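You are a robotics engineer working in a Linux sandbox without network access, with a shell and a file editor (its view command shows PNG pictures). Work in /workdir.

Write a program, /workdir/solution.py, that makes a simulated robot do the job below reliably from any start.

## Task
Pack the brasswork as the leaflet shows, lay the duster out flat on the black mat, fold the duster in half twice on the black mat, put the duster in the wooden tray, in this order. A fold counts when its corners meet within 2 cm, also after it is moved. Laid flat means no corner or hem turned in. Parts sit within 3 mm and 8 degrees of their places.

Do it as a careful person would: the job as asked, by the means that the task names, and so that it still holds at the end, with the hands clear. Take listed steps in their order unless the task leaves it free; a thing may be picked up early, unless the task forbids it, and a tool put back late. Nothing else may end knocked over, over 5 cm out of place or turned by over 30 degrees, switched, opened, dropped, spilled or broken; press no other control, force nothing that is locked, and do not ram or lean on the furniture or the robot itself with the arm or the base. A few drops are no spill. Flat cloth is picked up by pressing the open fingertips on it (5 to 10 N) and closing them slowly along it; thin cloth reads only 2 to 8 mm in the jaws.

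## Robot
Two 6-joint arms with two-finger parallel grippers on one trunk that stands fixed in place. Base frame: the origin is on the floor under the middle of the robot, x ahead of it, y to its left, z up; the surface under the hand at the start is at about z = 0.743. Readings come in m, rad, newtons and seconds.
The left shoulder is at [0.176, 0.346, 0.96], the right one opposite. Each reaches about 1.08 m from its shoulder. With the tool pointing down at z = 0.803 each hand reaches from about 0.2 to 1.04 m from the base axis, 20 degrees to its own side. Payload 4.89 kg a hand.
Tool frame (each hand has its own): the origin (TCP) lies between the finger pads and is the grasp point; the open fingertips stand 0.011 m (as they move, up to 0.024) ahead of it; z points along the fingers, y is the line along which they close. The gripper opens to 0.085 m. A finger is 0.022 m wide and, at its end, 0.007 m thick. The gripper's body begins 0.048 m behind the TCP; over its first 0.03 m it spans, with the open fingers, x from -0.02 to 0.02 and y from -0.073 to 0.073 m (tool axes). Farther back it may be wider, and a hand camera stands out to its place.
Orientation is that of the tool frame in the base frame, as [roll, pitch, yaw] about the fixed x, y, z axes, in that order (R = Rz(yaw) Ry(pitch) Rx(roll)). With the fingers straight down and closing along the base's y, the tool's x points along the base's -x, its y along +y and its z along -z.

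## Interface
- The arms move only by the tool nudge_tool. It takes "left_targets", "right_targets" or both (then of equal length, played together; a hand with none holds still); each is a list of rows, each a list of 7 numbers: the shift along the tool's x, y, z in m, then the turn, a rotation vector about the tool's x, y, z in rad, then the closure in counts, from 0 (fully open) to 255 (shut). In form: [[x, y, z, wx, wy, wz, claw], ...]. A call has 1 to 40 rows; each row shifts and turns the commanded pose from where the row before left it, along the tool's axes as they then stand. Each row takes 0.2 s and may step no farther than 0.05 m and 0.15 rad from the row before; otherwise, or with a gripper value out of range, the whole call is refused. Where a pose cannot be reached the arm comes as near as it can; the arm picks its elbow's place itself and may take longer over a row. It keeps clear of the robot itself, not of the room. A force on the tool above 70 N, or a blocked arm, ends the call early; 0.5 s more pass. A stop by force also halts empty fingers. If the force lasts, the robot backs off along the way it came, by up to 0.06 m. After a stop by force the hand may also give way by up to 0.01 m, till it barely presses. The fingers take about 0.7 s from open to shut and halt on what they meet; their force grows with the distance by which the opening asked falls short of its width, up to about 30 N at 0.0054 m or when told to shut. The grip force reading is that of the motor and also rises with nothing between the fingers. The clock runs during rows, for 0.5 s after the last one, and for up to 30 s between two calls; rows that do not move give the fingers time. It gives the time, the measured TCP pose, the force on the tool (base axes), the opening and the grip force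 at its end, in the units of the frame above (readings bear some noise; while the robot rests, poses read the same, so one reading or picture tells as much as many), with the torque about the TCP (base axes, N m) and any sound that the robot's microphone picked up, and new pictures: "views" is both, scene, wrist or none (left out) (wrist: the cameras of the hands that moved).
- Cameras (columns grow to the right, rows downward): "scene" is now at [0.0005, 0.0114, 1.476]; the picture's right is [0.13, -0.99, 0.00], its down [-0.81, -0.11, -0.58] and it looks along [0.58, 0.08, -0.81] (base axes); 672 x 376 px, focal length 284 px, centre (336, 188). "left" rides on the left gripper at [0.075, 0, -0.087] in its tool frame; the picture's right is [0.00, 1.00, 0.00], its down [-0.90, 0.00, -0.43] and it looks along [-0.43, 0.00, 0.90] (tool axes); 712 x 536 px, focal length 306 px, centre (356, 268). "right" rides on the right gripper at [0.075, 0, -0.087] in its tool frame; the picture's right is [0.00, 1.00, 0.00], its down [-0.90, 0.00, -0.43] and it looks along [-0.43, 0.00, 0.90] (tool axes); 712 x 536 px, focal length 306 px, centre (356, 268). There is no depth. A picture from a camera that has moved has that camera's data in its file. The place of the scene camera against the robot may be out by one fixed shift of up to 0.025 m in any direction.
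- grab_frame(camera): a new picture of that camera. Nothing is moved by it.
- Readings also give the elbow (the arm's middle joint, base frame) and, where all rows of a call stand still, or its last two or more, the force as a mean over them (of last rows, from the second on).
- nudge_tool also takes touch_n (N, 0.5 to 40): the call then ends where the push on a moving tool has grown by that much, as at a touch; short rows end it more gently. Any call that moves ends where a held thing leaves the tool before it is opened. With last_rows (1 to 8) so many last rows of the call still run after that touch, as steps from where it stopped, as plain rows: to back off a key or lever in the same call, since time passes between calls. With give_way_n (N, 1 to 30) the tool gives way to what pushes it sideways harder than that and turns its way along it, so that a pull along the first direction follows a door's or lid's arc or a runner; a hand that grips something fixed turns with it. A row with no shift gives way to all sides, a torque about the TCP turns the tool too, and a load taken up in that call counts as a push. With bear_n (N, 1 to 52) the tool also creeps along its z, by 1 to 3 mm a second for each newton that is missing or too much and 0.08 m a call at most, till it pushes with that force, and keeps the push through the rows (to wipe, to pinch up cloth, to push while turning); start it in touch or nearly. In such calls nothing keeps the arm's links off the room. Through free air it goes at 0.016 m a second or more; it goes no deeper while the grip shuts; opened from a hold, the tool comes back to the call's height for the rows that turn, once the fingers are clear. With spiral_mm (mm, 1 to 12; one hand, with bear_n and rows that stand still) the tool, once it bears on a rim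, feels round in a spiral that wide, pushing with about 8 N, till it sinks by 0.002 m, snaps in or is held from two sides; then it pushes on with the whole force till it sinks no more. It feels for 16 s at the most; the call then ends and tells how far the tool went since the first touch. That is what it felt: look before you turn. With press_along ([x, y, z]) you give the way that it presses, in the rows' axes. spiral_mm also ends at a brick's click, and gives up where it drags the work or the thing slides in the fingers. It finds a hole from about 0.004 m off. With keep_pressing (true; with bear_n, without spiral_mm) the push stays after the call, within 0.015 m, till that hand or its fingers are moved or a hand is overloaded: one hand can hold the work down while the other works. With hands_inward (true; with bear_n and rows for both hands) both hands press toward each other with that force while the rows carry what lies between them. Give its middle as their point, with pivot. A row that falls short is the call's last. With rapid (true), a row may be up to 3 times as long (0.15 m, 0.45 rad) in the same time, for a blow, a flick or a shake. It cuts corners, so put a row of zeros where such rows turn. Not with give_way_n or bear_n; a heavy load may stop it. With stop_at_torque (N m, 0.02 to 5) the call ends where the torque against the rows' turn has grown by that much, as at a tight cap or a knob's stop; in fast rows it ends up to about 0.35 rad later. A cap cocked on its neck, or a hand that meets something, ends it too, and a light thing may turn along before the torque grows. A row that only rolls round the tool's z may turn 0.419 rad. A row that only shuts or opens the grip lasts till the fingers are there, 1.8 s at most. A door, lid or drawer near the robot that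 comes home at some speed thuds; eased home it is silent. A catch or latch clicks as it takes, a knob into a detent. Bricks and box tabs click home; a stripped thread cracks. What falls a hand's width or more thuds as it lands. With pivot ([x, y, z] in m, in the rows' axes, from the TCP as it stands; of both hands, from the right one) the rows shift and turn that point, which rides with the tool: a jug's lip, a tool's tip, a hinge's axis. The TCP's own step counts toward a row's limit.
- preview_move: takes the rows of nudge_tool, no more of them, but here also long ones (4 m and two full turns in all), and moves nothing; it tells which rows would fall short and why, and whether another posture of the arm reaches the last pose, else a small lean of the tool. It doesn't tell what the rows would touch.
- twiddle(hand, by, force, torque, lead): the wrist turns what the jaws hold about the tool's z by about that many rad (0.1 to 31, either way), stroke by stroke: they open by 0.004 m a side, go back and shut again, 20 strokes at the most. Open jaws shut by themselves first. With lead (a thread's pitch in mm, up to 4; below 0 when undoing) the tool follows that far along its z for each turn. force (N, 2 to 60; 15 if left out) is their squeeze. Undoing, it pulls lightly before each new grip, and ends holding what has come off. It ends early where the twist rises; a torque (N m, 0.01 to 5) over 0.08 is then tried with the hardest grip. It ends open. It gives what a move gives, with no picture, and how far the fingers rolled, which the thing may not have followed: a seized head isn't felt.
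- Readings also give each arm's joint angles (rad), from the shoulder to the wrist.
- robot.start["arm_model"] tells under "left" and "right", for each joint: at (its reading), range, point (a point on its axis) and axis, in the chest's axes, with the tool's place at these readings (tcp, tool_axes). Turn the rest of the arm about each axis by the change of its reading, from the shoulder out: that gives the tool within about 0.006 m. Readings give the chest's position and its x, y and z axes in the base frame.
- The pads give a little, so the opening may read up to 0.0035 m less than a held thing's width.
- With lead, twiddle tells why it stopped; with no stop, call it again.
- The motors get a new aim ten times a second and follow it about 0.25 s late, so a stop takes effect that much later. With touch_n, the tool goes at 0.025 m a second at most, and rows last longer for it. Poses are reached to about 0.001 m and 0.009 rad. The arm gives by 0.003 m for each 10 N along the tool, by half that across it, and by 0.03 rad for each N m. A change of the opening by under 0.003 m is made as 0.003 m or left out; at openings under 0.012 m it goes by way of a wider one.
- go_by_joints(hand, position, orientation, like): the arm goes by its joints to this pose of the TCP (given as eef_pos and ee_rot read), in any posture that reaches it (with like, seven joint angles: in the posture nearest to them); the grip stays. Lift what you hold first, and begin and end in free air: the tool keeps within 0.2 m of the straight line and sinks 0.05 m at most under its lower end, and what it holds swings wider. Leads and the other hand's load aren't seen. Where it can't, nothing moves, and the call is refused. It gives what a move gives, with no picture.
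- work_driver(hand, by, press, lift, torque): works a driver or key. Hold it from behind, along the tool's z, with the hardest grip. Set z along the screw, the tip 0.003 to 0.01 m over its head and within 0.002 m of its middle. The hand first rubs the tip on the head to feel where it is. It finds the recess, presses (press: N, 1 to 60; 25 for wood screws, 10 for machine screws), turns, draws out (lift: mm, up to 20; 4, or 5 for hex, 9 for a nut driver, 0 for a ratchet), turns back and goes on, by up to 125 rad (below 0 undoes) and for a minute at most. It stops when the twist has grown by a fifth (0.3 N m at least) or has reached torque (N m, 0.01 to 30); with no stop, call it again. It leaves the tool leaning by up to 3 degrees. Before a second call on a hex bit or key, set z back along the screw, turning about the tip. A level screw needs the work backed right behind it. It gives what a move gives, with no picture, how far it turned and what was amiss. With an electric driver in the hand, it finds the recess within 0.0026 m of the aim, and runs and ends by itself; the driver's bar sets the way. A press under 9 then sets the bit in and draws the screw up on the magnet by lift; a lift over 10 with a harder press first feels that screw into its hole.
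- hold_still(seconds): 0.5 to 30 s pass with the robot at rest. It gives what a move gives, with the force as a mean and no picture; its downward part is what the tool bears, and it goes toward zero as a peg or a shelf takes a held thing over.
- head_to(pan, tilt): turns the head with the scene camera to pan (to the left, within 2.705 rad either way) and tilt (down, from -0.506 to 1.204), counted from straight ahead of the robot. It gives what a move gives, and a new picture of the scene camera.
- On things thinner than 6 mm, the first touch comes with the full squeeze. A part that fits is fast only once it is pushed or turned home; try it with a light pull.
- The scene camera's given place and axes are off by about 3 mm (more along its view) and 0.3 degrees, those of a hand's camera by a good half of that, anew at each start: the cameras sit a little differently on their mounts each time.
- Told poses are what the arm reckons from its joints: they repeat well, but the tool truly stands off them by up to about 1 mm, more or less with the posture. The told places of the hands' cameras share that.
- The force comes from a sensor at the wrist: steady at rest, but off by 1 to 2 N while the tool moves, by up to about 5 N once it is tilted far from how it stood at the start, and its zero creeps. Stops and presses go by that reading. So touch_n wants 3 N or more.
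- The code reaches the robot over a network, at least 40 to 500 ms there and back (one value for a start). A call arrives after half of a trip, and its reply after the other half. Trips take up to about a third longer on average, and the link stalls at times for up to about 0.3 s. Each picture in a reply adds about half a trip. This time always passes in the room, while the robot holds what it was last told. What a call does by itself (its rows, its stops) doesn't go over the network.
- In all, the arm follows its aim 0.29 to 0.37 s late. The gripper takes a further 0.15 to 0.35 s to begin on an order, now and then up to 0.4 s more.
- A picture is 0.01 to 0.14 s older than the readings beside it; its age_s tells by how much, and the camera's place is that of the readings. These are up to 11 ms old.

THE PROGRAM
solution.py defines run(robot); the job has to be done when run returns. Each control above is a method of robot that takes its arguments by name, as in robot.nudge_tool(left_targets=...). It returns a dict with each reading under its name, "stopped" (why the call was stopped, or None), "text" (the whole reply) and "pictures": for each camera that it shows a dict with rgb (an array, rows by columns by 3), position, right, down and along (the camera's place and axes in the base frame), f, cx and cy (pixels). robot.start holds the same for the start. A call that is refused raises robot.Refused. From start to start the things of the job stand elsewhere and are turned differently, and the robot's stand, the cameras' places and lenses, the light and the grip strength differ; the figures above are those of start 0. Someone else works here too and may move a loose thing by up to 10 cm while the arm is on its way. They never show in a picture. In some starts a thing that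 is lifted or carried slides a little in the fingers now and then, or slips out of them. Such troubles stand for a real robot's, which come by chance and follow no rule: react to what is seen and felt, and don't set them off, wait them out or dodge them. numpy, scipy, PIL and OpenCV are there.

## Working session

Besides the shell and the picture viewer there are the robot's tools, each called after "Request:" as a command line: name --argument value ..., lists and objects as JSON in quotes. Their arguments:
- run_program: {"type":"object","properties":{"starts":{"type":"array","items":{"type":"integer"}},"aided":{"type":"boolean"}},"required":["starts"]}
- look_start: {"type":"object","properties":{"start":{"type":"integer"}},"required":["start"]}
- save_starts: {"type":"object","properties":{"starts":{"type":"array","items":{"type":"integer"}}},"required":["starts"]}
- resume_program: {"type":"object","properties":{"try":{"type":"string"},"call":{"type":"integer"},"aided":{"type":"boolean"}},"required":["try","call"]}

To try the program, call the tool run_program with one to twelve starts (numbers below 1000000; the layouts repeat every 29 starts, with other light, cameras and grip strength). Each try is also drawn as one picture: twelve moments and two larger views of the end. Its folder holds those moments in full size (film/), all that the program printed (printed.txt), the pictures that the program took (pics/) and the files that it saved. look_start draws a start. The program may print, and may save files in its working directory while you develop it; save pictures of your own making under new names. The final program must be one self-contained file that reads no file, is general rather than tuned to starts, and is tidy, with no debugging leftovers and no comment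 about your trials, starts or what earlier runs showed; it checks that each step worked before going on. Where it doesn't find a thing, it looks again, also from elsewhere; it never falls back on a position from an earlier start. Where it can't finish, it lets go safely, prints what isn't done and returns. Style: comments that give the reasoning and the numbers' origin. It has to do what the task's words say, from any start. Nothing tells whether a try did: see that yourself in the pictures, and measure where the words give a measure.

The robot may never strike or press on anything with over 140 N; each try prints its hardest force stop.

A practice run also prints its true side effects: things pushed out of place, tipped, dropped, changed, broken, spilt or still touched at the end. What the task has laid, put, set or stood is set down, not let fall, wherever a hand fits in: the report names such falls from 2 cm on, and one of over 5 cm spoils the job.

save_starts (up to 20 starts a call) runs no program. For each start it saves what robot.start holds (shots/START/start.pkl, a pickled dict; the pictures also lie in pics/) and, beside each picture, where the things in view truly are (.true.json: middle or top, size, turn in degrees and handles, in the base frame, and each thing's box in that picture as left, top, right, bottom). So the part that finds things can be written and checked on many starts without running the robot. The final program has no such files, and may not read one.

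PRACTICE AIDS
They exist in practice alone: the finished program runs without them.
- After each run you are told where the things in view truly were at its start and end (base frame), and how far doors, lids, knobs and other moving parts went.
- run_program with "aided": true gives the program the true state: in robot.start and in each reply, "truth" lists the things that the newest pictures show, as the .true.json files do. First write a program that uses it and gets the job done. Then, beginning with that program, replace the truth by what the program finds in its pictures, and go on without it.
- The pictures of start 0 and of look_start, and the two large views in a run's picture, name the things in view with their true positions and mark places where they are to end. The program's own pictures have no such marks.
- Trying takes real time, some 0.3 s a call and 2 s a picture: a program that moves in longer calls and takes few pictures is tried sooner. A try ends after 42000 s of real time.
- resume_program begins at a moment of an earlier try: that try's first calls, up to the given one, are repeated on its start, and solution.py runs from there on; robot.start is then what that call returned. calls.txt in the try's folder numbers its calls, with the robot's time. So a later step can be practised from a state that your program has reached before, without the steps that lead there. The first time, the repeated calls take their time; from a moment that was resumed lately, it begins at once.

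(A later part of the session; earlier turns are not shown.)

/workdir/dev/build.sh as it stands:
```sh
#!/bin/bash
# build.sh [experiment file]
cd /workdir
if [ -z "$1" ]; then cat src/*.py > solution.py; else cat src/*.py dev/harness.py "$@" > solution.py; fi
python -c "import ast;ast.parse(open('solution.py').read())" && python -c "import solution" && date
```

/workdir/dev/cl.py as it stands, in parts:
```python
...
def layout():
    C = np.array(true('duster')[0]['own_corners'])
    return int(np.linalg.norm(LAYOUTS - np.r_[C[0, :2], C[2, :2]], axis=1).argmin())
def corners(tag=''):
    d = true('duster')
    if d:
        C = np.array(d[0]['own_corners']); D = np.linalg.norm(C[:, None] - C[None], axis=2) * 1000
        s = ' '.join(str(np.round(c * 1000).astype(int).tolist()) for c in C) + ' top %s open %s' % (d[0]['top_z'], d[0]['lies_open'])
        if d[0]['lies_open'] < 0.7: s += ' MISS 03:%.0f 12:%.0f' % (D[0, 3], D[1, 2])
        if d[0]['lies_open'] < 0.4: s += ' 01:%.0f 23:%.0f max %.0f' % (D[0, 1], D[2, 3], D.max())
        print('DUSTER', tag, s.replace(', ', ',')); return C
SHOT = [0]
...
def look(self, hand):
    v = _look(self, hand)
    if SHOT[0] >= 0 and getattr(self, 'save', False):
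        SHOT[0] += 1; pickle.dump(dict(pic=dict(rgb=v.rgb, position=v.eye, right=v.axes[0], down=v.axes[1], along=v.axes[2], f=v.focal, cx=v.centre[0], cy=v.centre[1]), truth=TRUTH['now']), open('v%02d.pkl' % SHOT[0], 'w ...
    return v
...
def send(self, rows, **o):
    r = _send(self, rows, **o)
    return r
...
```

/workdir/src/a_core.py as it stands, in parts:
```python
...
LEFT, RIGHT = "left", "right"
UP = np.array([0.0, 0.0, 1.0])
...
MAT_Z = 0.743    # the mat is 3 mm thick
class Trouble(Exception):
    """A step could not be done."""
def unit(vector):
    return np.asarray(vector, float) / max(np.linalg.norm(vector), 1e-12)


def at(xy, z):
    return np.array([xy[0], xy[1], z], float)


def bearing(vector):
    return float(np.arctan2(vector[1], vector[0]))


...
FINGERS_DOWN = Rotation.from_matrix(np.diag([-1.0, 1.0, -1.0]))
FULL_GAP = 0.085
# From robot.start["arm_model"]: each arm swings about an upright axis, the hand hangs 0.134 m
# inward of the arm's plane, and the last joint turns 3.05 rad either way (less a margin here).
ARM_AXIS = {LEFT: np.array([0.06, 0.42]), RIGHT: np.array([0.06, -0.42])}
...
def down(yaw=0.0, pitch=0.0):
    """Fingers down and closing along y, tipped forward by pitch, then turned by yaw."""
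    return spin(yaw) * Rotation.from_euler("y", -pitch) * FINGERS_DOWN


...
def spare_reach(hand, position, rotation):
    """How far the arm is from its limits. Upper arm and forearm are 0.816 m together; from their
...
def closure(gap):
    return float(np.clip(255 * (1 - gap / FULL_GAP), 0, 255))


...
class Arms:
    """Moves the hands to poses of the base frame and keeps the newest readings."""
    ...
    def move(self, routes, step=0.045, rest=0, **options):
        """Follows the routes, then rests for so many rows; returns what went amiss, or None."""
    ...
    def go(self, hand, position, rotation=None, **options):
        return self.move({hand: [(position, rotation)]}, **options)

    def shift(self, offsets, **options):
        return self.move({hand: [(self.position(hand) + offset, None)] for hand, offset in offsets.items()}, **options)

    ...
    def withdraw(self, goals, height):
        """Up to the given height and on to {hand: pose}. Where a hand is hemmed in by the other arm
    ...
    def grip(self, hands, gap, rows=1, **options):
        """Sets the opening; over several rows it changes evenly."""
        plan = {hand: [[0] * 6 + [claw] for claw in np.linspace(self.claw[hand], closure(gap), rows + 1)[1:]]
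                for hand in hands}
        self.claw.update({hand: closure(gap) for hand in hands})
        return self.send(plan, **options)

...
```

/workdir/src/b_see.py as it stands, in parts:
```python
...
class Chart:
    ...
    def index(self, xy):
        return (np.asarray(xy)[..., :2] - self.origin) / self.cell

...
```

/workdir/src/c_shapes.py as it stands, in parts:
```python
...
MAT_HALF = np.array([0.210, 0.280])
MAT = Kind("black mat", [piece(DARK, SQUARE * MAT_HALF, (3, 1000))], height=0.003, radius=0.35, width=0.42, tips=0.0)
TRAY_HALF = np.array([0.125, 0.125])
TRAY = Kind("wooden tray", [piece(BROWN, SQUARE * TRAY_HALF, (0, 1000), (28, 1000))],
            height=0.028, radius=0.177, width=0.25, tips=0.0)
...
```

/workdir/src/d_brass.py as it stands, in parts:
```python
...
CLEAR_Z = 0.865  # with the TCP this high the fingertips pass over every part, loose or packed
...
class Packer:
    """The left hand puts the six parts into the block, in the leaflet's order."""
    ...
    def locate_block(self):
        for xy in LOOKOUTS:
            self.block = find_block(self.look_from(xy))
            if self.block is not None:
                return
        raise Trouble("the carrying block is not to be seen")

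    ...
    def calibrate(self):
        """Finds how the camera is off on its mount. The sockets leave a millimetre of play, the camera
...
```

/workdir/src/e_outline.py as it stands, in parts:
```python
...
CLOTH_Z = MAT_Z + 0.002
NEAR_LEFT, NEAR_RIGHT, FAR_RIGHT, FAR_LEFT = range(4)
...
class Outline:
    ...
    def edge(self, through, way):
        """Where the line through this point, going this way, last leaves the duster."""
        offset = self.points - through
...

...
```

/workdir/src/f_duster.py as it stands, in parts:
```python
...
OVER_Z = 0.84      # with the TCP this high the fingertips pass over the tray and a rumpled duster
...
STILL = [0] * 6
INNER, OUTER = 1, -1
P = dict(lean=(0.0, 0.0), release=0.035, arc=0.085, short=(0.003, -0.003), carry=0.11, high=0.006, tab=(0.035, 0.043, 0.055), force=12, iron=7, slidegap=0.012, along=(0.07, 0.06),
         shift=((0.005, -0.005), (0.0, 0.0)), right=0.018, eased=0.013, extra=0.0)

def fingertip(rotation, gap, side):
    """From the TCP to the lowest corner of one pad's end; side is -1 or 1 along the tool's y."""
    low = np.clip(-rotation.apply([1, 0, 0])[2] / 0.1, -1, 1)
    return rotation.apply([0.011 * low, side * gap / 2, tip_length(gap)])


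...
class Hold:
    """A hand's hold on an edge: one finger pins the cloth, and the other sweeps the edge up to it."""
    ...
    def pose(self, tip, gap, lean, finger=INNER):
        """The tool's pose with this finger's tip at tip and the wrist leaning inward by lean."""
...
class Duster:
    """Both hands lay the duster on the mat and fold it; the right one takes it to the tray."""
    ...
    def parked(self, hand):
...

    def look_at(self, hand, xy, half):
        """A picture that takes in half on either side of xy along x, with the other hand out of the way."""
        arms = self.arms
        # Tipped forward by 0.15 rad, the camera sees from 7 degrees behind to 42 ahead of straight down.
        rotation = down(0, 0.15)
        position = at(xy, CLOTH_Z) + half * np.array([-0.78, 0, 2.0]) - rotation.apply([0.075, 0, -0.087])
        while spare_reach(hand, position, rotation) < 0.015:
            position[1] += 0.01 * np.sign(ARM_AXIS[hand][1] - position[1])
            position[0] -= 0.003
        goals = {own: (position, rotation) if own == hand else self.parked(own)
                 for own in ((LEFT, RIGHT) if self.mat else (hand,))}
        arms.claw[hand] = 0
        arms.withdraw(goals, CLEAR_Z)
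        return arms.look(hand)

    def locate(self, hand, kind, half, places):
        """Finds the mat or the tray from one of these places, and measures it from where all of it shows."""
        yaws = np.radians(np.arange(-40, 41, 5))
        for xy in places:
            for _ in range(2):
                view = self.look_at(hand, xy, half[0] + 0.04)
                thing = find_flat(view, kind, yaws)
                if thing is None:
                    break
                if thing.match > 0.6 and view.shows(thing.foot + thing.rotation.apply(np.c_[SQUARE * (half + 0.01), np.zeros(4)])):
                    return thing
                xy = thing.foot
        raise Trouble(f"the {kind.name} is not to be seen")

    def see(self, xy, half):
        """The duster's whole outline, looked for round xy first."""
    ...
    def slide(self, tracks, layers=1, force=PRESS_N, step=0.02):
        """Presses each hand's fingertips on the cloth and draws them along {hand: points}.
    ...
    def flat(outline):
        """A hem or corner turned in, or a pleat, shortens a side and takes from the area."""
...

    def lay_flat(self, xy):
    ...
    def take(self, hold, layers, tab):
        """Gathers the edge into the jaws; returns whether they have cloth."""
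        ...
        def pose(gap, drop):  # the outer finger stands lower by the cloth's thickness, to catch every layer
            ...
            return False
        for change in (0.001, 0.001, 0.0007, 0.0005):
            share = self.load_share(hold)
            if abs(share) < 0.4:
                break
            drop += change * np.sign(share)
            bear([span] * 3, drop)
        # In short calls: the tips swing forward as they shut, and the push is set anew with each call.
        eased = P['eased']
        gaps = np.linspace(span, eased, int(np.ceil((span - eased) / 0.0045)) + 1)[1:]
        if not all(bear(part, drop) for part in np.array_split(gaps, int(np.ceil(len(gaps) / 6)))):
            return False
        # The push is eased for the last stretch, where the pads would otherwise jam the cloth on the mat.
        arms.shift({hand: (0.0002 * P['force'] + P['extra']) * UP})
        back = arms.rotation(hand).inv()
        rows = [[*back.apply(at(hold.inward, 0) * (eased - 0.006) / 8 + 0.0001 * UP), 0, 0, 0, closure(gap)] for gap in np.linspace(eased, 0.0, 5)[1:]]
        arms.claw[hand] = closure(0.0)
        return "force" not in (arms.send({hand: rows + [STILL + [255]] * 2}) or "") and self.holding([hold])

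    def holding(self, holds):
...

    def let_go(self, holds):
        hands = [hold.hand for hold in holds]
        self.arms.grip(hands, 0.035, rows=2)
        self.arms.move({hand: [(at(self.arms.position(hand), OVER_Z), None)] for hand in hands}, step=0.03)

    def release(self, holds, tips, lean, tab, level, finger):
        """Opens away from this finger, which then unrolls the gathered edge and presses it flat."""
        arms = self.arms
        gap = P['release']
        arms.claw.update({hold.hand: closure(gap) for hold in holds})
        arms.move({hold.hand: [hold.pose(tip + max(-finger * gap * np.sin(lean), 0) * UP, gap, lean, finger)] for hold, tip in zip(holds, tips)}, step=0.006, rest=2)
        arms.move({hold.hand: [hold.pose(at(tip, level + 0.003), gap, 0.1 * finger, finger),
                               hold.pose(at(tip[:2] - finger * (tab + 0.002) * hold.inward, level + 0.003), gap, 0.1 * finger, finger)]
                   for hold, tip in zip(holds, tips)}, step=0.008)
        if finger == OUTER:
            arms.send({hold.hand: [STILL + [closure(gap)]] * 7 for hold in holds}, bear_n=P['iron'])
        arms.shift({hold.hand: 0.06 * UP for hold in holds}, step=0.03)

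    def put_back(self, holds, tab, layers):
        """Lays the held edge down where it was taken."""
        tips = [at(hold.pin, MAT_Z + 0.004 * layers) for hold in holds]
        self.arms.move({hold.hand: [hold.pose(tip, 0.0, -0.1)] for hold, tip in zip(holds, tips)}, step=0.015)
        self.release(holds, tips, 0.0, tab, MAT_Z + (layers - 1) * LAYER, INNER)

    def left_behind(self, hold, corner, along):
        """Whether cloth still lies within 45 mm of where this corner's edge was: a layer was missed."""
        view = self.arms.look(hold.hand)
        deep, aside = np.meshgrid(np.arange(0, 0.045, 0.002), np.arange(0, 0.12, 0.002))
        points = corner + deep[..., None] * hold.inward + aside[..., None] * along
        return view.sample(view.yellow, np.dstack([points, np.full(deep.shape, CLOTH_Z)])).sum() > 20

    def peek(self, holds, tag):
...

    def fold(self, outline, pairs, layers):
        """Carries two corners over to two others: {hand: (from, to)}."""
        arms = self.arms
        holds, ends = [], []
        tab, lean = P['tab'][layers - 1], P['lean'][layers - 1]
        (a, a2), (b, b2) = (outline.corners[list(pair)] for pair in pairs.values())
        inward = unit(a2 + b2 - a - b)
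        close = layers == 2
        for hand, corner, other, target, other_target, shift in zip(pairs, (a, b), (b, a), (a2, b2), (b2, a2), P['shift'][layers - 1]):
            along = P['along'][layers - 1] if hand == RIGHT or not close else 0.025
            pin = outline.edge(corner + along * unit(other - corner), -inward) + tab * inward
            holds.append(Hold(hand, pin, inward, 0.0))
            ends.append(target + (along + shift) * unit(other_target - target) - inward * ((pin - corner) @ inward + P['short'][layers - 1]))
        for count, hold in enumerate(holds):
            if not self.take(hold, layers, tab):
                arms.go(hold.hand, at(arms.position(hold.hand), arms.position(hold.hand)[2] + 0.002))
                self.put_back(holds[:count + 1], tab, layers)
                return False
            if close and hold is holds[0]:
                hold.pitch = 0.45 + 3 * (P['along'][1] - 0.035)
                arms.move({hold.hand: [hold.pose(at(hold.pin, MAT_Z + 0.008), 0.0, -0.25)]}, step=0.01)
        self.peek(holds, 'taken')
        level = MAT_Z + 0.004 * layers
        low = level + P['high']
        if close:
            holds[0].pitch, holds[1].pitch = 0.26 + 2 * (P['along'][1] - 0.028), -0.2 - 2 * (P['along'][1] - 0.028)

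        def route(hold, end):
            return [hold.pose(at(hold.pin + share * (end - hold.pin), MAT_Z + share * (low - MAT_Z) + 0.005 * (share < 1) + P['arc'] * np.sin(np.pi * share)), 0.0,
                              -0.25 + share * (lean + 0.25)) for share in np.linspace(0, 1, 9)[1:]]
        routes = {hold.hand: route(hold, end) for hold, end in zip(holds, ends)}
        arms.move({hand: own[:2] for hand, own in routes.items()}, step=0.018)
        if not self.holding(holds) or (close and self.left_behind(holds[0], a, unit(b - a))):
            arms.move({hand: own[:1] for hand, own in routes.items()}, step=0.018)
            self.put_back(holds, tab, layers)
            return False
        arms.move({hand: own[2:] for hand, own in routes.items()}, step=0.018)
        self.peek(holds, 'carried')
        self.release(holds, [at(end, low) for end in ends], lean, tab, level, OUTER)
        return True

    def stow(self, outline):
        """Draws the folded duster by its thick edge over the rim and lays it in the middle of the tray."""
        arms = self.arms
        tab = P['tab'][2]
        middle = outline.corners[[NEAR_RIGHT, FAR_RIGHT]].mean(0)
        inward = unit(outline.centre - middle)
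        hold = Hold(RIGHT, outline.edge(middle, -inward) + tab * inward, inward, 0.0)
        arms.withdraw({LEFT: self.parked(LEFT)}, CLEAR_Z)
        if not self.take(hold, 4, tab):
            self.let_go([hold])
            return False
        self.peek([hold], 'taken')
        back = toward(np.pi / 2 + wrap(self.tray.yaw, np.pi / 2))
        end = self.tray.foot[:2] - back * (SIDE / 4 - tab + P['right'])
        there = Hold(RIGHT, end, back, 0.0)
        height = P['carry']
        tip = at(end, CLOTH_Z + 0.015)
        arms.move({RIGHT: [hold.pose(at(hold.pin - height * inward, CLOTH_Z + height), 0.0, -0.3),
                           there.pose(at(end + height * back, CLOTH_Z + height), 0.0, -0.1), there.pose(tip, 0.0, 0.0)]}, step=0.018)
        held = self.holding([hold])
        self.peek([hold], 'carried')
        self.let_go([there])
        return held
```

View /tmp/a.png

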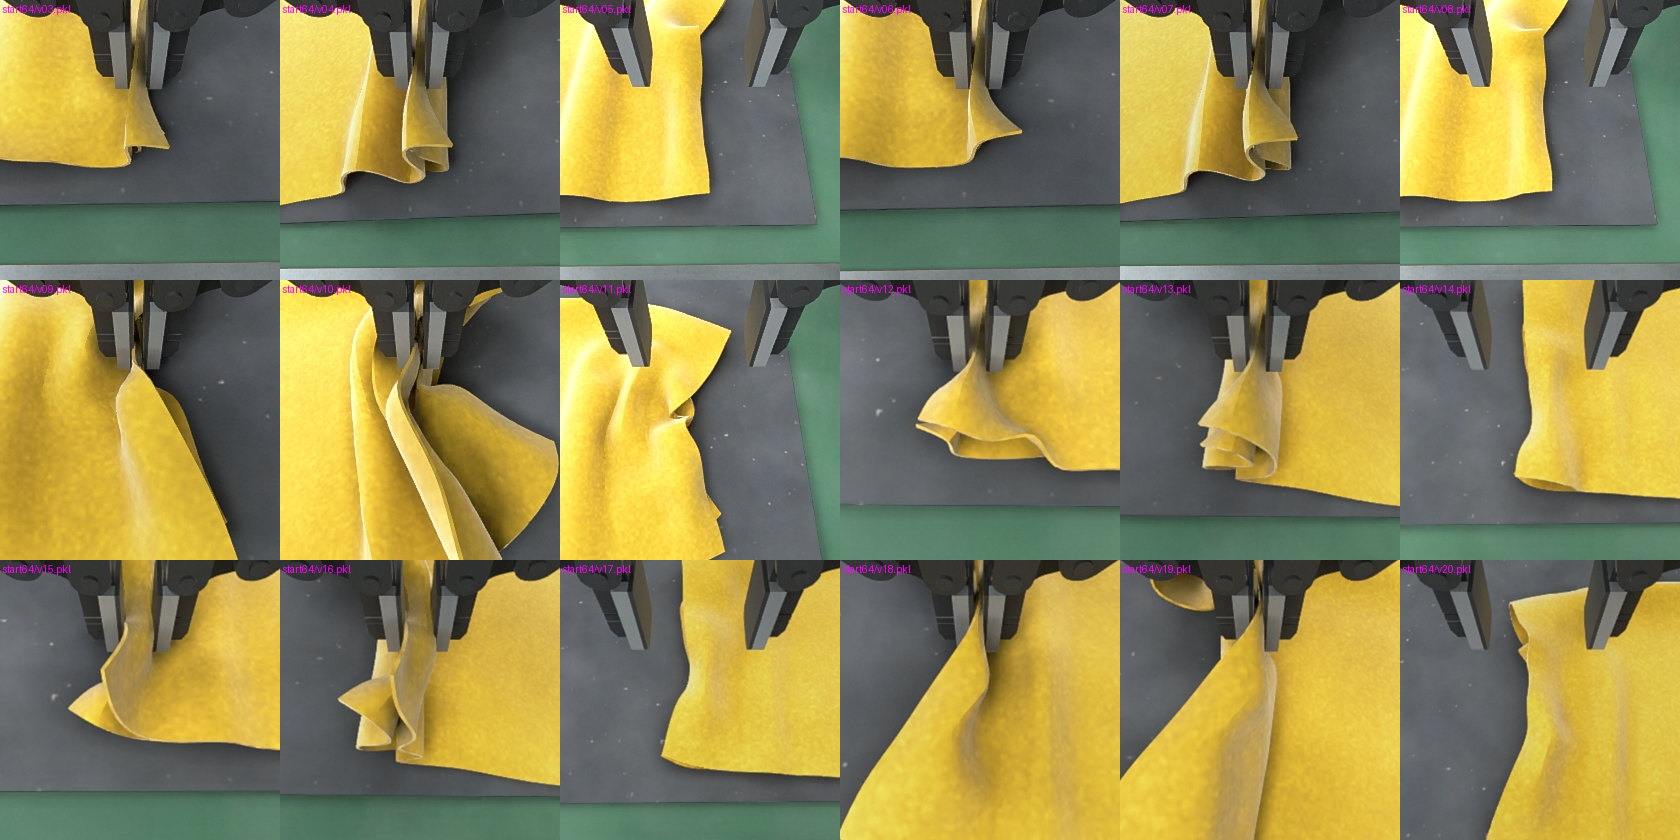

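```bash
cd /workdir; python - <<'E'
s=open('src/f_duster.py').read()
i=s.index("P = dict("); j=s.index("def fingertip")
s=s[:i]+'''P = dict(release=0.035, arc=0.085, short=(0.003, 0.0), carry=0.11, high=0.006, tab=(0.035, 0.043, 0.055), force=12, iron=7, slidegap=0.012, along=(0.07, 0.06),
         right=0.018, eased={1: 0.013, 2: 0.025, 4: 0.016}, extra={1: 0, 2: 0.001, 4: 0}, drag=4, inset=0.028)


'''+s[j:]
s=s.replace("eased = P['eased']","eased = P['eased'][layers]").replace("P['extra'])","P['extra'][layers])")
i=s.index("    def look_at(self"); j=s.index("    def locate(self")
s=s[:i]+'''    def stand(self, hand, position, rotation):
        """Brings the open hand to this pose and the other one out of its way; returns whether it could."""
        goals = {own: (position, rotation) if own == hand else self.parked(own)
                 for own in ((LEFT, RIGHT) if self.mat else (hand,))}
        self.arms.claw[hand] = 0
        return self.arms.withdraw(goals, CLEAR_Z) is None

    def look_at(self, hand, xy, half):
        """A picture that takes in half on either side of xy along x."""
        for pitch in (0.15, -0.1, -0.3):  # the later ones keep the arm farther from the body
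            # Over the fingers, an upright hand's camera sees from 0.27 rad behind to 0.58 ahead of straight down.
            near, far = np.tan(pitch + np.array([-0.27, 0.58]))
            rotation = down(0, pitch)
            position = at(xy, CLOTH_Z) + half / (far - near) * np.array([-near - far, 0, 2.04]) - rotation.apply(CAMERA)
            while spare_reach(hand, position, rotation) < 0.015 and np.linalg.norm(position[:2] - ARM_AXIS[hand]) > 0.6:
                position += [-0.003, 0.01 * np.sign(ARM_AXIS[hand][1] - position[1]), 0]
            if spare_reach(hand, position, rotation) > 0.015 and self.stand(hand, position, rotation):
                break
        return self.arms.look(hand)

    def look_close(self, xy, outward):
        """A close picture of a corner from outside it, from where each layer's edge shows as a dark line."""
        for pitch, hand in product((0.1, -0.15), (LEFT, RIGHT) if xy[1] > self.mat.foot[1] - 0.27 else (RIGHT,)):
            position, rotation = at(xy - 0.01 * outward, MAT_Z + 0.065), down(bearing(-outward), pitch)
            if spare_reach(hand, position, rotation) > 0.03 and self.stand(hand, position, rotation):
                return self.arms.look(hand)
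        raise Trouble("no hand gets over the duster's corner")

'''+s[j:]
i=s.index("    def let_go(self, holds"); j=s.index("    def left_behind(")
s=s[:i]+'''    def let_go(self, holds):
        hands = [hold.hand for hold in holds]
        self.arms.grip(hands, 0.035, rows=2)
        self.arms.move({hand: [(at(self.arms.position(hand), OVER_Z), None)] for hand in hands}, step=0.03)

    def release(self, holds, tips, tab, level):
        """Opens away from the outer finger, which then unrolls the gathered edge and presses it flat."""
        arms = self.arms
        gap = P['release']
        arms.claw.update({hold.hand: closure(gap) for hold in holds})
        arms.move({hold.hand: [hold.pose(tip, gap, 0.0, OUTER)] for hold, tip in zip(holds, tips)}, step=0.006, rest=2)
        arms.move({hold.hand: [hold.pose(at(tip[:2] + way * hold.inward, level + 0.003), gap, -0.1, OUTER) for way in (0, tab + 0.002)]
                   for hold, tip in zip(holds, tips)}, step=0.008)
        arms.send({hold.hand: [STILL + [closure(gap)]] * 7 for hold in holds}, bear_n=P['iron'])
        arms.shift({hold.hand: 0.06 * UP for hold in holds}, step=0.03)

    def put_back(self, holds):
        """Lays a held edge down where it was taken; it springs nearly flat as the outer finger opens."""
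        arms = self.arms
        arms.move({hold.hand: [hold.pose(at(hold.pin, MAT_Z + 0.009), 0.0, 0.0)] for hold in holds}, step=0.015)
        arms.claw.update({hold.hand: closure(0.04) for hold in holds})
        arms.move({hold.hand: [hold.pose(at(hold.pin, MAT_Z + 0.009), 0.04, 0.0)] for hold in holds}, step=0.006, rest=2)
        arms.move({hold.hand: [(at(arms.position(hold.hand), OVER_Z), None)] for hold in holds}, step=0.03)

'''+s[j:]
i=s.index("    def fold(self"); j=s.index("    def stow(")
s=s[:i]+'''    def fold(self, outline, pairs, layers):
        """Carries two corners over to two others: {hand: (from, to)}."""
        arms = self.arms
        holds, ends = [], []
        tab = P['tab'][layers - 1]
        (a, a2), (b, b2) = (outline.corners[list(pair)] for pair in pairs.values())
        inward = unit(a2 + b2 - a - b)
        close = layers == 2
        for hand, corner, other, target, other_target in zip(pairs, (a, b), (b, a), (a2, b2), (b2, a2)):
            along = P['along'][layers - 1] if hand == RIGHT or not close else 0.025
            pin = outline.edge(corner + along * unit(other - corner), -inward) + tab * inward
            holds.append(Hold(hand, pin, inward, 0.0))
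            ends.append(target + along * unit(other_target - target) - inward * ((pin - corner) @ inward + P['short'][layers - 1]))
        for count, hold in enumerate(holds):
            if close and count == 0:
                arms.withdraw({LEFT: self.parked(LEFT)}, CLEAR_Z)
            if not self.take(hold, layers, tab):
                self.put_back(holds[:count + 1])
                return False
            if close and count == 0:
                hold.pitch = 0.52
                arms.move({hold.hand: [hold.pose(at(hold.pin, MAT_Z + 0.008), 0.0, -0.25)]}, step=0.01)
        self.peek(holds, 'taken')
        level = MAT_Z + 0.004 * layers
        low = level + P['high']
        if close:
            holds[0].pitch, holds[1].pitch = 0.32, -0.26

        def route(hold, end):
            return [hold.pose(at(hold.pin + share * (end - hold.pin), MAT_Z + share * (low - MAT_Z) + 0.005 * (share < 1) + P['arc'] * np.sin(np.pi * share)), 0.0,
                              -0.25 * (1 - share)) for share in np.linspace(0, 1, 9)[1:]]
        routes = {hold.hand: route(hold, end) for hold, end in zip(holds, ends)}
        arms.move({hand: own[:2] for hand, own in routes.items()}, step=0.018)
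        if not self.holding(holds) or (close and self.left_behind(holds[0], a, unit(b - a))):
            arms.move({hand: own[:1] for hand, own in routes.items()}, step=0.018)
            self.put_back(holds)
            return False
        arms.move({hand: own[2:] for hand, own in routes.items()}, step=0.018)
        self.peek(holds, 'carried')
        self.release(holds, [at(end, low) for end in ends], tab, level)
        return True

    def drag(self, corner, outward, way, layers):
        """Draws the top layer's corner this way with a light touch; the layers under it stay."""
        spot = corner - 1.41 * P['inset'] * outward
        hands = (LEFT, RIGHT) if corner[1] > self.mat.foot[1] else (RIGHT, LEFT)
        return any(self.slide({hand: [spot, spot + way]}, layers, force=P['drag'], step=0.005) for hand in hands)

'''+s[j:]
s=s.replace("            self.let_go([hold])\n            return False\n        self.peek([hold], 'taken')\n","            self.put_back([hold])\n            return False\n").replace("        self.peek([hold], 'carried')\n","")
open('src/f_duster.py','w').write(s)
s=open('src/a_core.py').read()
s=s.replace("FULL_GAP = 0.085\n","FULL_GAP = 0.085\nCAMERA = np.array([0.075, 0.0, -0.087])  # the wrist camera's place in the tool's frame\n")
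open('src/a_core.py','w').write(s)
E
cat > dev/e5.py <<'E'

def trim(d, k, wanted, xy, outward, layers, tol, tag):
    for n in range(4):
        d.look_close(xy, outward)
        C = corners('close %s v%02d' % (tag, SHOT[0]))[:, :2]
        miss = wanted(C) - C[k]
        print('TRIM', tag, n, np.round(miss * 1000).astype(int).tolist())
        if np.linalg.norm(miss) < tol or n == 2: return C
        d.drag(C[k], outward, miss, layers)

@logged
def run(robot):
    n = layout()
    P.update([dict(), dict(drag=3, inset=0.02), dict(drag=6, inset=0.035)][n % 3])
    print('layout', n, 'V', n % 3)
    arms = Arms(robot)
    arms.go(RIGHT, [0.55, -0.35, 1.0], down())
    p = Packer(arms); p.locate_block(); p.calibrate()
    arms.save = True
    d = Duster(arms)
    d.mat = d.locate(LEFT, MAT, MAT_HALF, [p.block.foot[:2] - [0.035, 0.395]])
    d.tray = d.locate(RIGHT, TRAY, TRAY_HALF, [d.mat.foot[:2] + [-0.05, -0.42]])
    o = d.lay_flat(d.mat.foot[:2] + [0.22, -0.4])
    print('FLAT')
    if not any(d.fold(o, {RIGHT: (FAR_RIGHT, NEAR_RIGHT), LEFT: (FAR_LEFT, NEAR_LEFT)}, 1) for _ in range(3)): return
    NL, NR = unit([-1, 1]), unit([-1, -1])
    trim(d, 2, lambda C: C[1] + [0, 0.002], o.corners[1], NR, 2, 0.005, 'c2')
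    trim(d, 3, lambda C: C[0] - [0, 0.003], o.corners[0], NL, 2, 0.005, 'c3')
    o = d.see(o.centre - [0.095, 0], 0.17)
    C = corners()[:, :2]; o.corners[0] = (C[0] + C[3]) / 2; o.corners[1] = (C[1] + C[2]) / 2
    print('FOLD1')
    if not any(d.fold(o, {RIGHT: (NEAR_RIGHT, NEAR_LEFT), LEFT: (FAR_RIGHT, FAR_LEFT)}, 2) for _ in range(3)): return
    middle = lambda C: (C[[0, 2, 3]].max(0) + C[[0, 2, 3]].min(0)) / 2
    trim(d, 1, middle, o.corners[0], NL, 4, 0.008, 'c1')
    o = d.see(o.centre + [0, 0.095], 0.14)
    print('FOLD2')
    d.tray = d.locate(RIGHT, TRAY, TRAY_HALF, [d.tray.foot[:2]])
    if not any(d.stow(o) for _ in range(2)): return
    o = d.see(d.tray.foot[:2], 0.14)
    trim(d, 1, middle, o.corners[0], NL, 5, 0.006, 'tray')
    print('DONE', d.tray.foot)
E
dev/build.sh dev/cl.py dev/e5.py; python dev/mock.py 9;  python dev/mock.py 13; grep -E 'FOLD|TAKE|STOW' /tmp/mock/log.txt | tr '\n' ' '
```

```text
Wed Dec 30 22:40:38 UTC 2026
DONE [ 0.4199 -0.3153  0.74  ]
t=389.4
DONE [ 0.5577 -0.4003  0.74  ]
t=385.8
TAKE True  TAKE True  FOLD True  FOLD1 TAKE True  TAKE True  FOLD True  FOLD2 TAKE True  STOW True  
```

Request:
run_program --starts '[70,71,72,73,74,75,76,77,78,79,80,81]' --aided true

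```text
start 70: the program ran to its end; ended at 326 s after 180 calls; force stops 0; side effects: none; picture: runs/023_start70/film.png
truly, at the start (base frame, m): engine lamp middle [0.679, 0.647, 0.773], turned -57.0 degrees; safety valve middle [0.471, 0.413, 0.769], turned -53.0 degrees; engine lamp middle [0.42, 0.478, 0.773], turned -82.0 degrees; grease cup middle [0.514, 0.492, 0.758], turned 68.0 degrees; whistle middle [0.524, 0.591, 0.777], turned 131.0 degrees; grease cup middle [0.438, 0.564, 0.758], turned 13.0 degrees; duster middle [0.791, -0.324, 0.744], its own corners [[0.609, -0.121, 0.744], [0.59, -0.486, 0.757], [0.961, -0.526, 0.741], [0.987, -0.145, 0.741]], 100% lying open; black mat top [0.585, 0.1, 0.743], turned 90.0 degrees; brass tray top [0.509, -0.337, 0.745], turned -92.0 degrees; wooden tray middle [0.509, -0.337, 0.754], turned -92.0 degrees; carrying block middle [0.62, 0.495, 0.752], turned -90.0 degrees
truly, at the end (base frame, m): safety valve middle [0.471, 0.413, 0.769], turned -53.0 degrees; grease cup middle [0.514, 0.492, 0.758], turned 68.0 degrees; duster middle [0.504, -0.335, 0.753], its own corners [[0.435, -0.219, 0.746], [0.439, -0.236, 0.757], [0.454, -0.215, 0.748], [0.428, -0.248, 0.748]], 25% lying open; black mat top [0.585, 0.1, 0.743], turned 90.0 degrees; brass tray top [0.509, -0.336, 0.745], turned -92.0 degrees; wooden tray middle [0.509, -0.336, 0.754], turned -92.0 degrees; carrying block middle [0.62, 0.495, 0.752], turned -90.0 degrees; leaflet middle [0.909, 0.443, 0.873], turned -80.0 degrees

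start 71: the program ran to its end; ended at 384 s after 198 calls; force stops 0; side effects: none; picture: runs/023_start71/film.png
truly, at the start (base frame, m): engine lamp middle [0.568, 0.434, 0.773], turned -133.0 degrees; safety valve middle [0.571, 0.366, 0.769], turned -92.0 degrees; engine lamp middle [0.506, 0.431, 0.773], turned 24.0 degrees; grease cup middle [0.529, 0.519, 0.758], turned 142.0 degrees; whistle middle [0.427, 0.426, 0.777], turned -13.0 degrees; grease cup middle [0.626, 0.578, 0.758], turned 165.0 degrees; duster middle [0.867, -0.386, 0.741], its own corners [[0.689, -0.176, 0.744], [0.671, -0.555, 0.761], [1.036, -0.591, 0.741], [1.065, -0.21, 0.741]], 100% lying open; black mat top [0.635, 0.05, 0.743], turned 90.0 degrees; brass tray top [0.558, -0.4, 0.745], turned -94.0 degrees; carrying block middle [0.67, 0.445, 0.752], turned -90.0 degrees; wooden tray middle [0.558, -0.4, 0.754], turned -94.0 degrees; leaflet middle [0.975, 0.468, 0.873], turned -86.0 degrees
truly, at the end (base frame, m): engine lamp middle [0.568, 0.434, 0.773], turned -133.0 degrees; safety valve middle [0.571, 0.366, 0.769], turned -92.0 degrees; engine lamp middle [0.506, 0.431, 0.773], turned 24.0 degrees; duster middle [0.546, -0.375, 0.754], its own corners [[0.487, -0.279, 0.746], [0.429, -0.32, 0.796], [0.498, -0.274, 0.772], [0.486, -0.285, 0.755]], 27% lying open; black mat top [0.635, 0.05, 0.743], turned 90.0 degrees; brass tray top [0.558, -0.4, 0.745], turned -94.0 degrees; wooden tray middle [0.558, -0.4, 0.754], turned -94.0 degrees; carrying block middle [0.67, 0.445, 0.752], turned -90.0 degrees; leaflet middle [0.975, 0.468, 0.873], turned -86.0 degrees

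start 72: the program ran to its end; ended at 259 s after 156 calls; force stops 0; side effects: none; picture: runs/023_start72/film.png
truly, at the start (base frame, m): engine lamp middle [0.443, 0.597, 0.773], turned -74.0 degrees; safety valve middle [0.35, 0.425, 0.769], turned 115.0 degrees; engine lamp middle [0.467, 0.44, 0.773], turned -114.0 degrees; grease cup middle [0.463, 0.505, 0.758], turned 33.0 degrees; whistle middle [0.408, 0.462, 0.777], turned 17.0 degrees; grease cup middle [0.378, 0.51, 0.758], turned -85.0 degrees; duster middle [0.769, -0.293, 0.741], its own corners [[0.556, -0.121, 0.745], [0.594, -0.494, 0.741], [0.971, -0.464, 0.741], [0.932, -0.084, 0.741]], 100% lying open; black mat top [0.535, 0.1, 0.743], turned 90.0 degrees; brass tray top [0.456, -0.325, 0.745], turned -89.0 degrees; wooden tray middle [0.456, -0.325, 0.754], turned -89.0 degrees; carrying block middle [0.57, 0.495, 0.752], turned -90.0 degrees
truly, at the end (base frame, m): safety valve middle [0.35, 0.425, 0.769], turned 115.0 degrees; engine lamp middle [0.467, 0.44, 0.773], turned -114.0 degrees; grease cup middle [0.463, 0.505, 0.758], turned 33.0 degrees; whistle middle [0.408, 0.462, 0.777], turned 17.0 degrees; duster middle [0.444, -0.289, 0.751], its own corners [[0.36, -0.207, 0.746], [0.361, -0.212, 0.759], [0.362, -0.208, 0.772], [0.362, -0.206, 0.771]], 24% lying open; black mat top [0.535, 0.1, 0.743], turned 90.0 degrees; brass tray top [0.456, -0.325, 0.745], turned -89.0 degrees; wooden tray middle [0.456, -0.325, 0.754], turned -89.0 degrees; carrying block middle [0.57, 0.495, 0.752], turned -90.0 degrees; leaflet middle [0.904, 0.53, 0.873], turned -88.0 degrees

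start 73: the program ran to its end; ended at 311 s after 183 calls; force stops 0; side effects: none; picture: runs/023_start73/film.png
truly, at the start (base frame, m): engine lamp middle [0.482, 0.479, 0.773], turned 91.0 degrees; safety valve middle [0.475, 0.422, 0.769], turned -103.0 degrees; engine lamp middle [0.45, 0.649, 0.773], turned -25.0 degrees; grease cup middle [0.415, 0.421, 0.758], turned -158.0 degrees; whistle middle [0.572, 0.619, 0.777], turned -104.0 degrees; grease cup middle [0.493, 0.537, 0.758], turned -82.0 degrees; duster middle [0.813, -0.326, 0.743], its own corners [[0.579, -0.204, 0.748], [0.675, -0.554, 0.741], [1.041, -0.461, 0.741], [0.94, -0.093, 0.741]], 100% lying open; black mat top [0.585, 0.1, 0.743], turned 90.0 degrees; brass tray top [0.508, -0.343, 0.745], turned -93.0 degrees; carrying block middle [0.62, 0.495, 0.752], turned -90.0 degrees; wooden tray middle [0.508, -0.343, 0.754], turned -93.0 degrees; leaflet middle [0.942, 0.432, 0.873], turned -88.0 degrees
truly, at the end (base frame, m): engine lamp middle [0.482, 0.479, 0.773], turned 91.0 degrees; safety valve middle [0.475, 0.422, 0.769], turned -103.0 degrees; grease cup middle [0.415, 0.421, 0.758], turned -158.0 degrees; duster middle [0.51, -0.331, 0.751], its own corners [[0.434, -0.228, 0.746], [0.432, -0.238, 0.754], [0.436, -0.224, 0.749], [0.442, -0.23, 0.748]], 26% lying open; black mat top [0.585, 0.1, 0.743], turned 90.0 degrees; brass tray top [0.508, -0.343, 0.745], turned -93.0 degrees; wooden tray middle [0.508, -0.343, 0.754], turned -93.0 degrees; carrying block middle [0.62, 0.495, 0.752], turned -90.0 degrees; leaflet middle [0.942, 0.432, 0.873], turned -88.0 degrees

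start 74: the program ran to its end; ended at 335 s after 193 calls; force stops 0; side effects: none; picture: runs/023_start74/film.png
truly, at the start (base frame, m): engine lamp middle [0.494, 0.459, 0.773], turned 120.0 degrees; safety valve middle [0.473, 0.343, 0.769], turned 154.0 degrees; engine lamp middle [0.511, 0.54, 0.773], turned -167.0 degrees; grease cup middle [0.409, 0.321, 0.758], turned 36.0 degrees; whistle middle [0.532, 0.328, 0.777], turned -9.0 degrees; grease cup middle [0.572, 0.554, 0.758], turned 154.0 degrees; duster middle [0.822, -0.441, 0.743], its own corners [[0.702, -0.192, 0.744], [0.59, -0.546, 0.77], [0.934, -0.681, 0.739], [1.058, -0.32, 0.741]], 100% lying open; black mat top [0.585, 0.0, 0.743], turned 90.0 degrees; brass tray top [0.52, -0.42, 0.745], turned -90.0 degrees; carrying block middle [0.62, 0.395, 0.752], turned -90.0 degrees; wooden tray middle [0.52, -0.42, 0.754], turned -90.0 degrees; leaflet middle [0.91, 0.358, 0.873], turned -84.0 degrees
truly, at the end (base frame, m): safety valve middle [0.473, 0.343, 0.769], turned 154.0 degrees; grease cup middle [0.409, 0.321, 0.758], turned 36.0 degrees; whistle middle [0.532, 0.328, 0.777], turned -9.0 degrees; duster middle [0.51, -0.402, 0.751], its own corners [[0.432, -0.301, 0.746], [0.435, -0.308, 0.753], [0.439, -0.301, 0.763], [0.438, -0.301, 0.748]], 26% lying open; black mat top [0.585, 0.0, 0.743], turned 90.0 degrees; brass tray top [0.52, -0.42, 0.745], turned -90.0 degrees; wooden tray middle [0.52, -0.42, 0.754], turned -90.0 degrees; carrying block middle [0.62, 0.395, 0.752], turned -90.0 degrees; leaflet middle [0.91, 0.358, 0.873], turned -84.0 degrees

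start 75: the program ran to its end; ended at 303 s after 185 calls; force stops 0; side effects: none; picture: runs/023_start75/film.png
truly, at the start (base frame, m): engine lamp middle [0.506, 0.575, 0.773], turned -84.0 degrees; safety valve middle [0.511, 0.47, 0.769], turned 95.0 degrees; engine lamp middle [0.511, 0.661, 0.773], turned 122.0 degrees; grease cup middle [0.443, 0.625, 0.758], turned -28.0 degrees; whistle middle [0.419, 0.416, 0.777], turned -122.0 degrees; grease cup middle [0.424, 0.697, 0.758], turned -6.0 degrees; duster middle [0.817, -0.306, 0.742], its own corners [[0.598, -0.153, 0.744], [0.653, -0.515, 0.741], [1.027, -0.467, 0.741], [0.972, -0.089, 0.741]], 100% lying open; black mat top [0.585, 0.1, 0.743], turned 90.0 degrees; brass tray top [0.508, -0.337, 0.745], turned -86.0 degrees; carrying block middle [0.62, 0.495, 0.752], turned -90.0 degrees; wooden tray middle [0.508, -0.337, 0.754], turned -86.0 degrees; leaflet middle [0.933, 0.465, 0.873], turned -96.0 degrees
truly, at the end (base frame, m): safety valve middle [0.511, 0.47, 0.769], turned 95.0 degrees; whistle middle [0.419, 0.416, 0.777], turned -122.0 degrees; duster middle [0.493, -0.308, 0.752], its own corners [[0.409, -0.228, 0.746], [0.416, -0.243, 0.785], [0.416, -0.225, 0.759], [0.417, -0.227, 0.765]], 24% lying open; black mat top [0.585, 0.1, 0.743], turned 90.0 degrees; brass tray top [0.508, -0.337, 0.745], turned -86.0 degrees; wooden tray middle [0.508, -0.337, 0.754], turned -86.0 degrees; carrying block middle [0.62, 0.495, 0.752], turned -90.0 degrees; leaflet middle [0.933, 0.465, 0.873], turned -96.0 degrees

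start 76: the program ran to its end; ended at 378 s after 201 calls; force stops 0; side effects: none; picture: runs/023_start76/film.png
truly, at the start (base frame, m): engine lamp middle [0.5, 0.512, 0.773], turned -152.0 degrees; safety valve middle [0.62, 0.697, 0.769], turned -173.0 degrees; engine lamp middle [0.44, 0.476, 0.773], turned -25.0 degrees; grease cup middle [0.525, 0.426, 0.758], turned -71.0 degrees; whistle middle [0.422, 0.54, 0.777], turned 150.0 degrees; grease cup middle [0.376, 0.441, 0.758], turned 18.0 degrees; duster middle [0.804, -0.369, 0.743], its own corners [[0.634, -0.157, 0.759], [0.594, -0.523, 0.741], [0.967, -0.575, 0.737], [1.004, -0.196, 0.741]], 99% lying open; black mat top [0.585, 0.1, 0.743], turned 90.0 degrees; brass tray top [0.52, -0.32, 0.745], turned -90.0 degrees; wooden tray middle [0.52, -0.32, 0.754], turned -90.0 degrees; carrying block middle [0.62, 0.495, 0.752], turned -90.0 degrees; leaflet middle [0.936, 0.399, 0.873], turned -90.0 degrees
truly, at the end (base frame, m): engine lamp middle [0.5, 0.512, 0.773], turned -152.0 degrees; engine lamp middle [0.44, 0.476, 0.773], turned -25.0 degrees; grease cup middle [0.525, 0.426, 0.758], turned -71.0 degrees; duster middle [0.509, -0.297, 0.755], its own corners [[0.439, -0.201, 0.746], [0.406, -0.257, 0.746], [0.434, -0.201, 0.747], [0.435, -0.233, 0.748]], 23% lying open; brass tray top [0.52, -0.32, 0.745], turned -90.0 degrees; wooden tray middle [0.52, -0.32, 0.754], turned -90.0 degrees; carrying block middle [0.62, 0.495, 0.752], turned -90.0 degrees; leaflet middle [0.936, 0.399, 0.873], turned -90.0 degrees

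start 77: the program ran to its end; ended at 285 s after 168 calls; force stops 0; side effects: none; picture: runs/023_start77/film.png
truly, at the start (base frame, m): engine lamp middle [0.57, 0.479, 0.773], turned 173.0 degrees; safety valve middle [0.466, 0.405, 0.769], turned 52.0 degrees; engine lamp middle [0.53, 0.607, 0.773], turned 13.0 degrees; grease cup middle [0.419, 0.478, 0.758], turned 29.0 degrees; whistle middle [0.56, 0.428, 0.777], turned -68.0 degrees; grease cup middle [0.557, 0.536, 0.758], turned -103.0 degrees; duster middle [0.9, -0.372, 0.741], its own corners [[0.676, -0.209, 0.744], [0.74, -0.586, 0.741], [1.114, -0.53, 0.741], [1.05, -0.153, 0.741]], 100% lying open; black mat top [0.635, 0.05, 0.743], turned 90.0 degrees; brass tray top [0.56, -0.416, 0.745], turned -93.0 degrees; carrying block middle [0.67, 0.445, 0.752], turned -90.0 degrees; leaflet middle [0.938, 0.403, 0.873], turned -75.0 degrees; wooden tray middle [0.56, -0.416, 0.754], turned -93.0 degrees
truly, at the end (base frame, m): safety valve middle [0.466, 0.405, 0.769], turned 52.0 degrees; whistle middle [0.56, 0.428, 0.777], turned -68.0 degrees; duster middle [0.55, -0.387, 0.751], its own corners [[0.479, -0.293, 0.763], [0.472, -0.297, 0.756], [0.475, -0.295, 0.764], [0.475, -0.294, 0.749]], 25% lying open; black mat top [0.635, 0.05, 0.743], turned 90.0 degrees; brass tray top [0.56, -0.416, 0.745], turned -93.0 degrees; wooden tray middle [0.56, -0.416, 0.754], turned -93.0 degrees; carrying block middle [0.67, 0.445, 0.752], turned -90.0 degrees; leaflet middle [0.938, 0.403, 0.873], turned -75.0 degrees

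start 78: the program ran to its end; ended at 425 s after 244 calls; force stops 1, the hardest at 102 N; side effects: duster is still touched; picture: runs/023_start78/film.png
truly, at the start (base frame, m): engine lamp middle [0.502, 0.42, 0.773], turned -6.0 degrees; safety valve middle [0.564, 0.425, 0.769], turned 55.0 degrees; engine lamp middle [0.579, 0.587, 0.773], turned 145.0 degrees; grease cup middle [0.446, 0.41, 0.758], turned 60.0 degrees; whistle middle [0.561, 0.368, 0.777], turned -162.0 degrees; grease cup middle [0.478, 0.497, 0.758], turned -121.0 degrees; duster middle [0.851, -0.42, 0.744], its own corners [[0.643, -0.254, 0.762], [0.68, -0.621, 0.74], [1.057, -0.587, 0.741], [1.01, -0.208, 0.741]], 100% lying open; black mat top [0.635, 0.05, 0.743], turned 90.0 degrees; brass tray top [0.57, -0.37, 0.745], turned -90.0 degrees; carrying block middle [0.67, 0.445, 0.752], turned -90.0 degrees; wooden tray middle [0.57, -0.37, 0.754], turned -90.0 degrees; leaflet middle [0.961, 0.447, 0.873], turned -81.0 degrees
truly, at the end (base frame, m): engine lamp middle [0.502, 0.42, 0.773], turned -6.0 degrees; safety valve middle [0.564, 0.425, 0.769], turned 55.0 degrees; grease cup middle [0.446, 0.41, 0.758], turned 60.0 degrees; whistle middle [0.561, 0.368, 0.777], turned -162.0 degrees; grease cup middle [0.478, 0.497, 0.758], turned -121.0 degrees; duster middle [0.462, 0.031, 0.735], its own corners [[0.389, 0.086, 0.584], [0.492, -0.14, 0.76], [0.509, -0.139, 0.771], [0.392, 0.17, 0.735]], 33% lying open; black mat top [0.635, 0.05, 0.743], turned 90.0 degrees; brass tray top [0.57, -0.37, 0.745], turned -90.0 degrees; wooden tray middle [0.57, -0.37, 0.754], turned -90.0 degrees

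start 79: the program ran to its end; ended at 64 s after 28 calls; force stops 0; side effects: none; picture: runs/023_start79/film.png
truly, at the start (base frame, m): engine lamp middle [0.429, 0.492, 0.773], turned 22.0 degrees; safety valve middle [0.36, 0.41, 0.769], turned -86.0 degrees; engine lamp middle [0.46, 0.635, 0.773], turned 5.0 degrees; grease cup middle [0.507, 0.579, 0.758], turned 132.0 degrees; whistle middle [0.397, 0.361, 0.777], turned 83.0 degrees; grease cup middle [0.446, 0.399, 0.758], turned 88.0 degrees; duster middle [0.741, -0.378, 0.744], its own corners [[0.565, -0.169, 0.744], [0.535, -0.535, 0.765], [0.906, -0.585, 0.741], [0.942, -0.206, 0.741]], 100% lying open; black mat top [0.535, 0.05, 0.743], turned 90.0 degrees; brass tray top [0.466, -0.392, 0.745], turned -89.0 degrees; carrying block middle [0.57, 0.445, 0.752], turned -90.0 degrees; leaflet middle [0.897, 0.364, 0.873], turned -94.0 degrees; wooden tray middle [0.466, -0.392, 0.754], turned -89.0 degrees
truly, at the end (base frame, m): engine lamp middle [0.429, 0.492, 0.773], turned 22.0 degrees; safety valve middle [0.36, 0.41, 0.769], turned -86.0 degrees; engine lamp middle [0.46, 0.635, 0.773], turned 5.0 degrees; grease cup middle [0.507, 0.579, 0.758], turned 132.0 degrees; whistle middle [0.397, 0.361, 0.777], turned 83.0 degrees; grease cup middle [0.446, 0.399, 0.758], turned 88.0 degrees; duster middle [0.741, -0.378, 0.744], its own corners [[0.565, -0.169, 0.744], [0.535, -0.535, 0.765], [0.906, -0.585, 0.741], [0.942, -0.206, 0.741]], 100% lying open; black mat top [0.535, 0.05, 0.743], turned 90.0 degrees; brass tray top [0.466, -0.392, 0.745], turned -89.0 degrees; wooden tray middle [0.466, -0.392, 0.754], turned -89.0 degrees; carrying block middle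 [0.57, 0.445, 0.752], turned -90.0 degrees
CRASH the carrying block could not be measured

start 80: the program ran to its end; ended at 353 s after 214 calls; force stops 0; side effects: none; picture: runs/023_start80/film.png
truly, at the start (base frame, m): engine lamp middle [0.412, 0.612, 0.773], turned 100.0 degrees; safety valve middle [0.49, 0.472, 0.769], turned 46.0 degrees; engine lamp middle [0.602, 0.68, 0.773], turned 6.0 degrees; grease cup middle [0.504, 0.402, 0.758], turned 92.0 degrees; whistle middle [0.432, 0.46, 0.777], turned 139.0 degrees; grease cup middle [0.519, 0.641, 0.758], turned 133.0 degrees; duster middle [0.853, -0.321, 0.741], its own corners [[0.652, -0.131, 0.744], [0.666, -0.513, 0.741], [1.044, -0.505, 0.741], [1.031, -0.123, 0.741]], 100% lying open; black mat top [0.585, 0.1, 0.743], turned 90.0 degrees; brass tray top [0.508, -0.35, 0.745], turned -88.0 degrees; carrying block middle [0.62, 0.495, 0.752], turned -90.0 degrees; wooden tray middle [0.508, -0.35, 0.754], turned -88.0 degrees
truly, at the end (base frame, m): safety valve middle [0.49, 0.472, 0.769], turned 46.0 degrees; grease cup middle [0.504, 0.402, 0.758], turned 92.0 degrees; whistle middle [0.432, 0.46, 0.777], turned 139.0 degrees; duster middle [0.5, -0.341, 0.751], its own corners [[0.422, -0.233, 0.746], [0.425, -0.25, 0.76], [0.431, -0.233, 0.749], [0.426, -0.243, 0.748]], 25% lying open; black mat top [0.585, 0.1, 0.743], turned 90.0 degrees; brass tray top [0.508, -0.35, 0.745], turned -88.0 degrees; wooden tray middle [0.508, -0.35, 0.754], turned -88.0 degrees; carrying block middle [0.62, 0.495, 0.752], turned -90.0 degrees; leaflet middle [0.922, 0.523, 0.873], turned -92.0 degrees

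start 81: the program ran to its end; ended at 370 s after 199 calls; force stops 0; side effects: none; picture: runs/023_start81/film.png
truly, at the start (base frame, m): engine lamp middle [0.514, 0.622, 0.773], turned -114.0 degrees; safety valve middle [0.609, 0.436, 0.769], turned 35.0 degrees; engine lamp middle [0.609, 0.559, 0.773], turned 37.0 degrees; grease cup middle [0.507, 0.494, 0.758], turned 44.0 degrees; whistle middle [0.523, 0.431, 0.777], turned 124.0 degrees; grease cup middle [0.68, 0.632, 0.758], turned 111.0 degrees; duster middle [0.888, -0.383, 0.744], its own corners [[0.718, -0.172, 0.766], [0.679, -0.54, 0.741], [1.054, -0.584, 0.727], [1.087, -0.208, 0.741]], 100% lying open; black mat top [0.685, 0.1, 0.743], turned 90.0 degrees; brass tray top [0.62, -0.32, 0.745], turned -90.0 degrees; wooden tray middle [0.62, -0.32, 0.754], turned -90.0 degrees; carrying block middle [0.72, 0.495, 0.752], turned -90.0 degrees
truly, at the end (base frame, m): safety valve middle [0.609, 0.436, 0.769], turned 35.0 degrees; whistle middle [0.523, 0.431, 0.777], turned 124.0 degrees; duster middle [0.635, -0.309, 0.751], its own corners [[0.579, -0.201, 0.746], [0.567, -0.209, 0.758], [0.573, -0.201, 0.768], [0.578, -0.211, 0.748]], 27% lying open; black mat top [0.685, 0.1, 0.743], turned 90.0 degrees; brass tray top [0.62, -0.32, 0.745], turned -90.0 degrees; wooden tray middle [0.62, -0.32, 0.754], turned -90.0 degrees; carrying block middle [0.72, 0.495, 0.752], turned -90.0 degrees; leaflet middle [1.028, 0.494, 0.873], turned -86.0 degrees
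```

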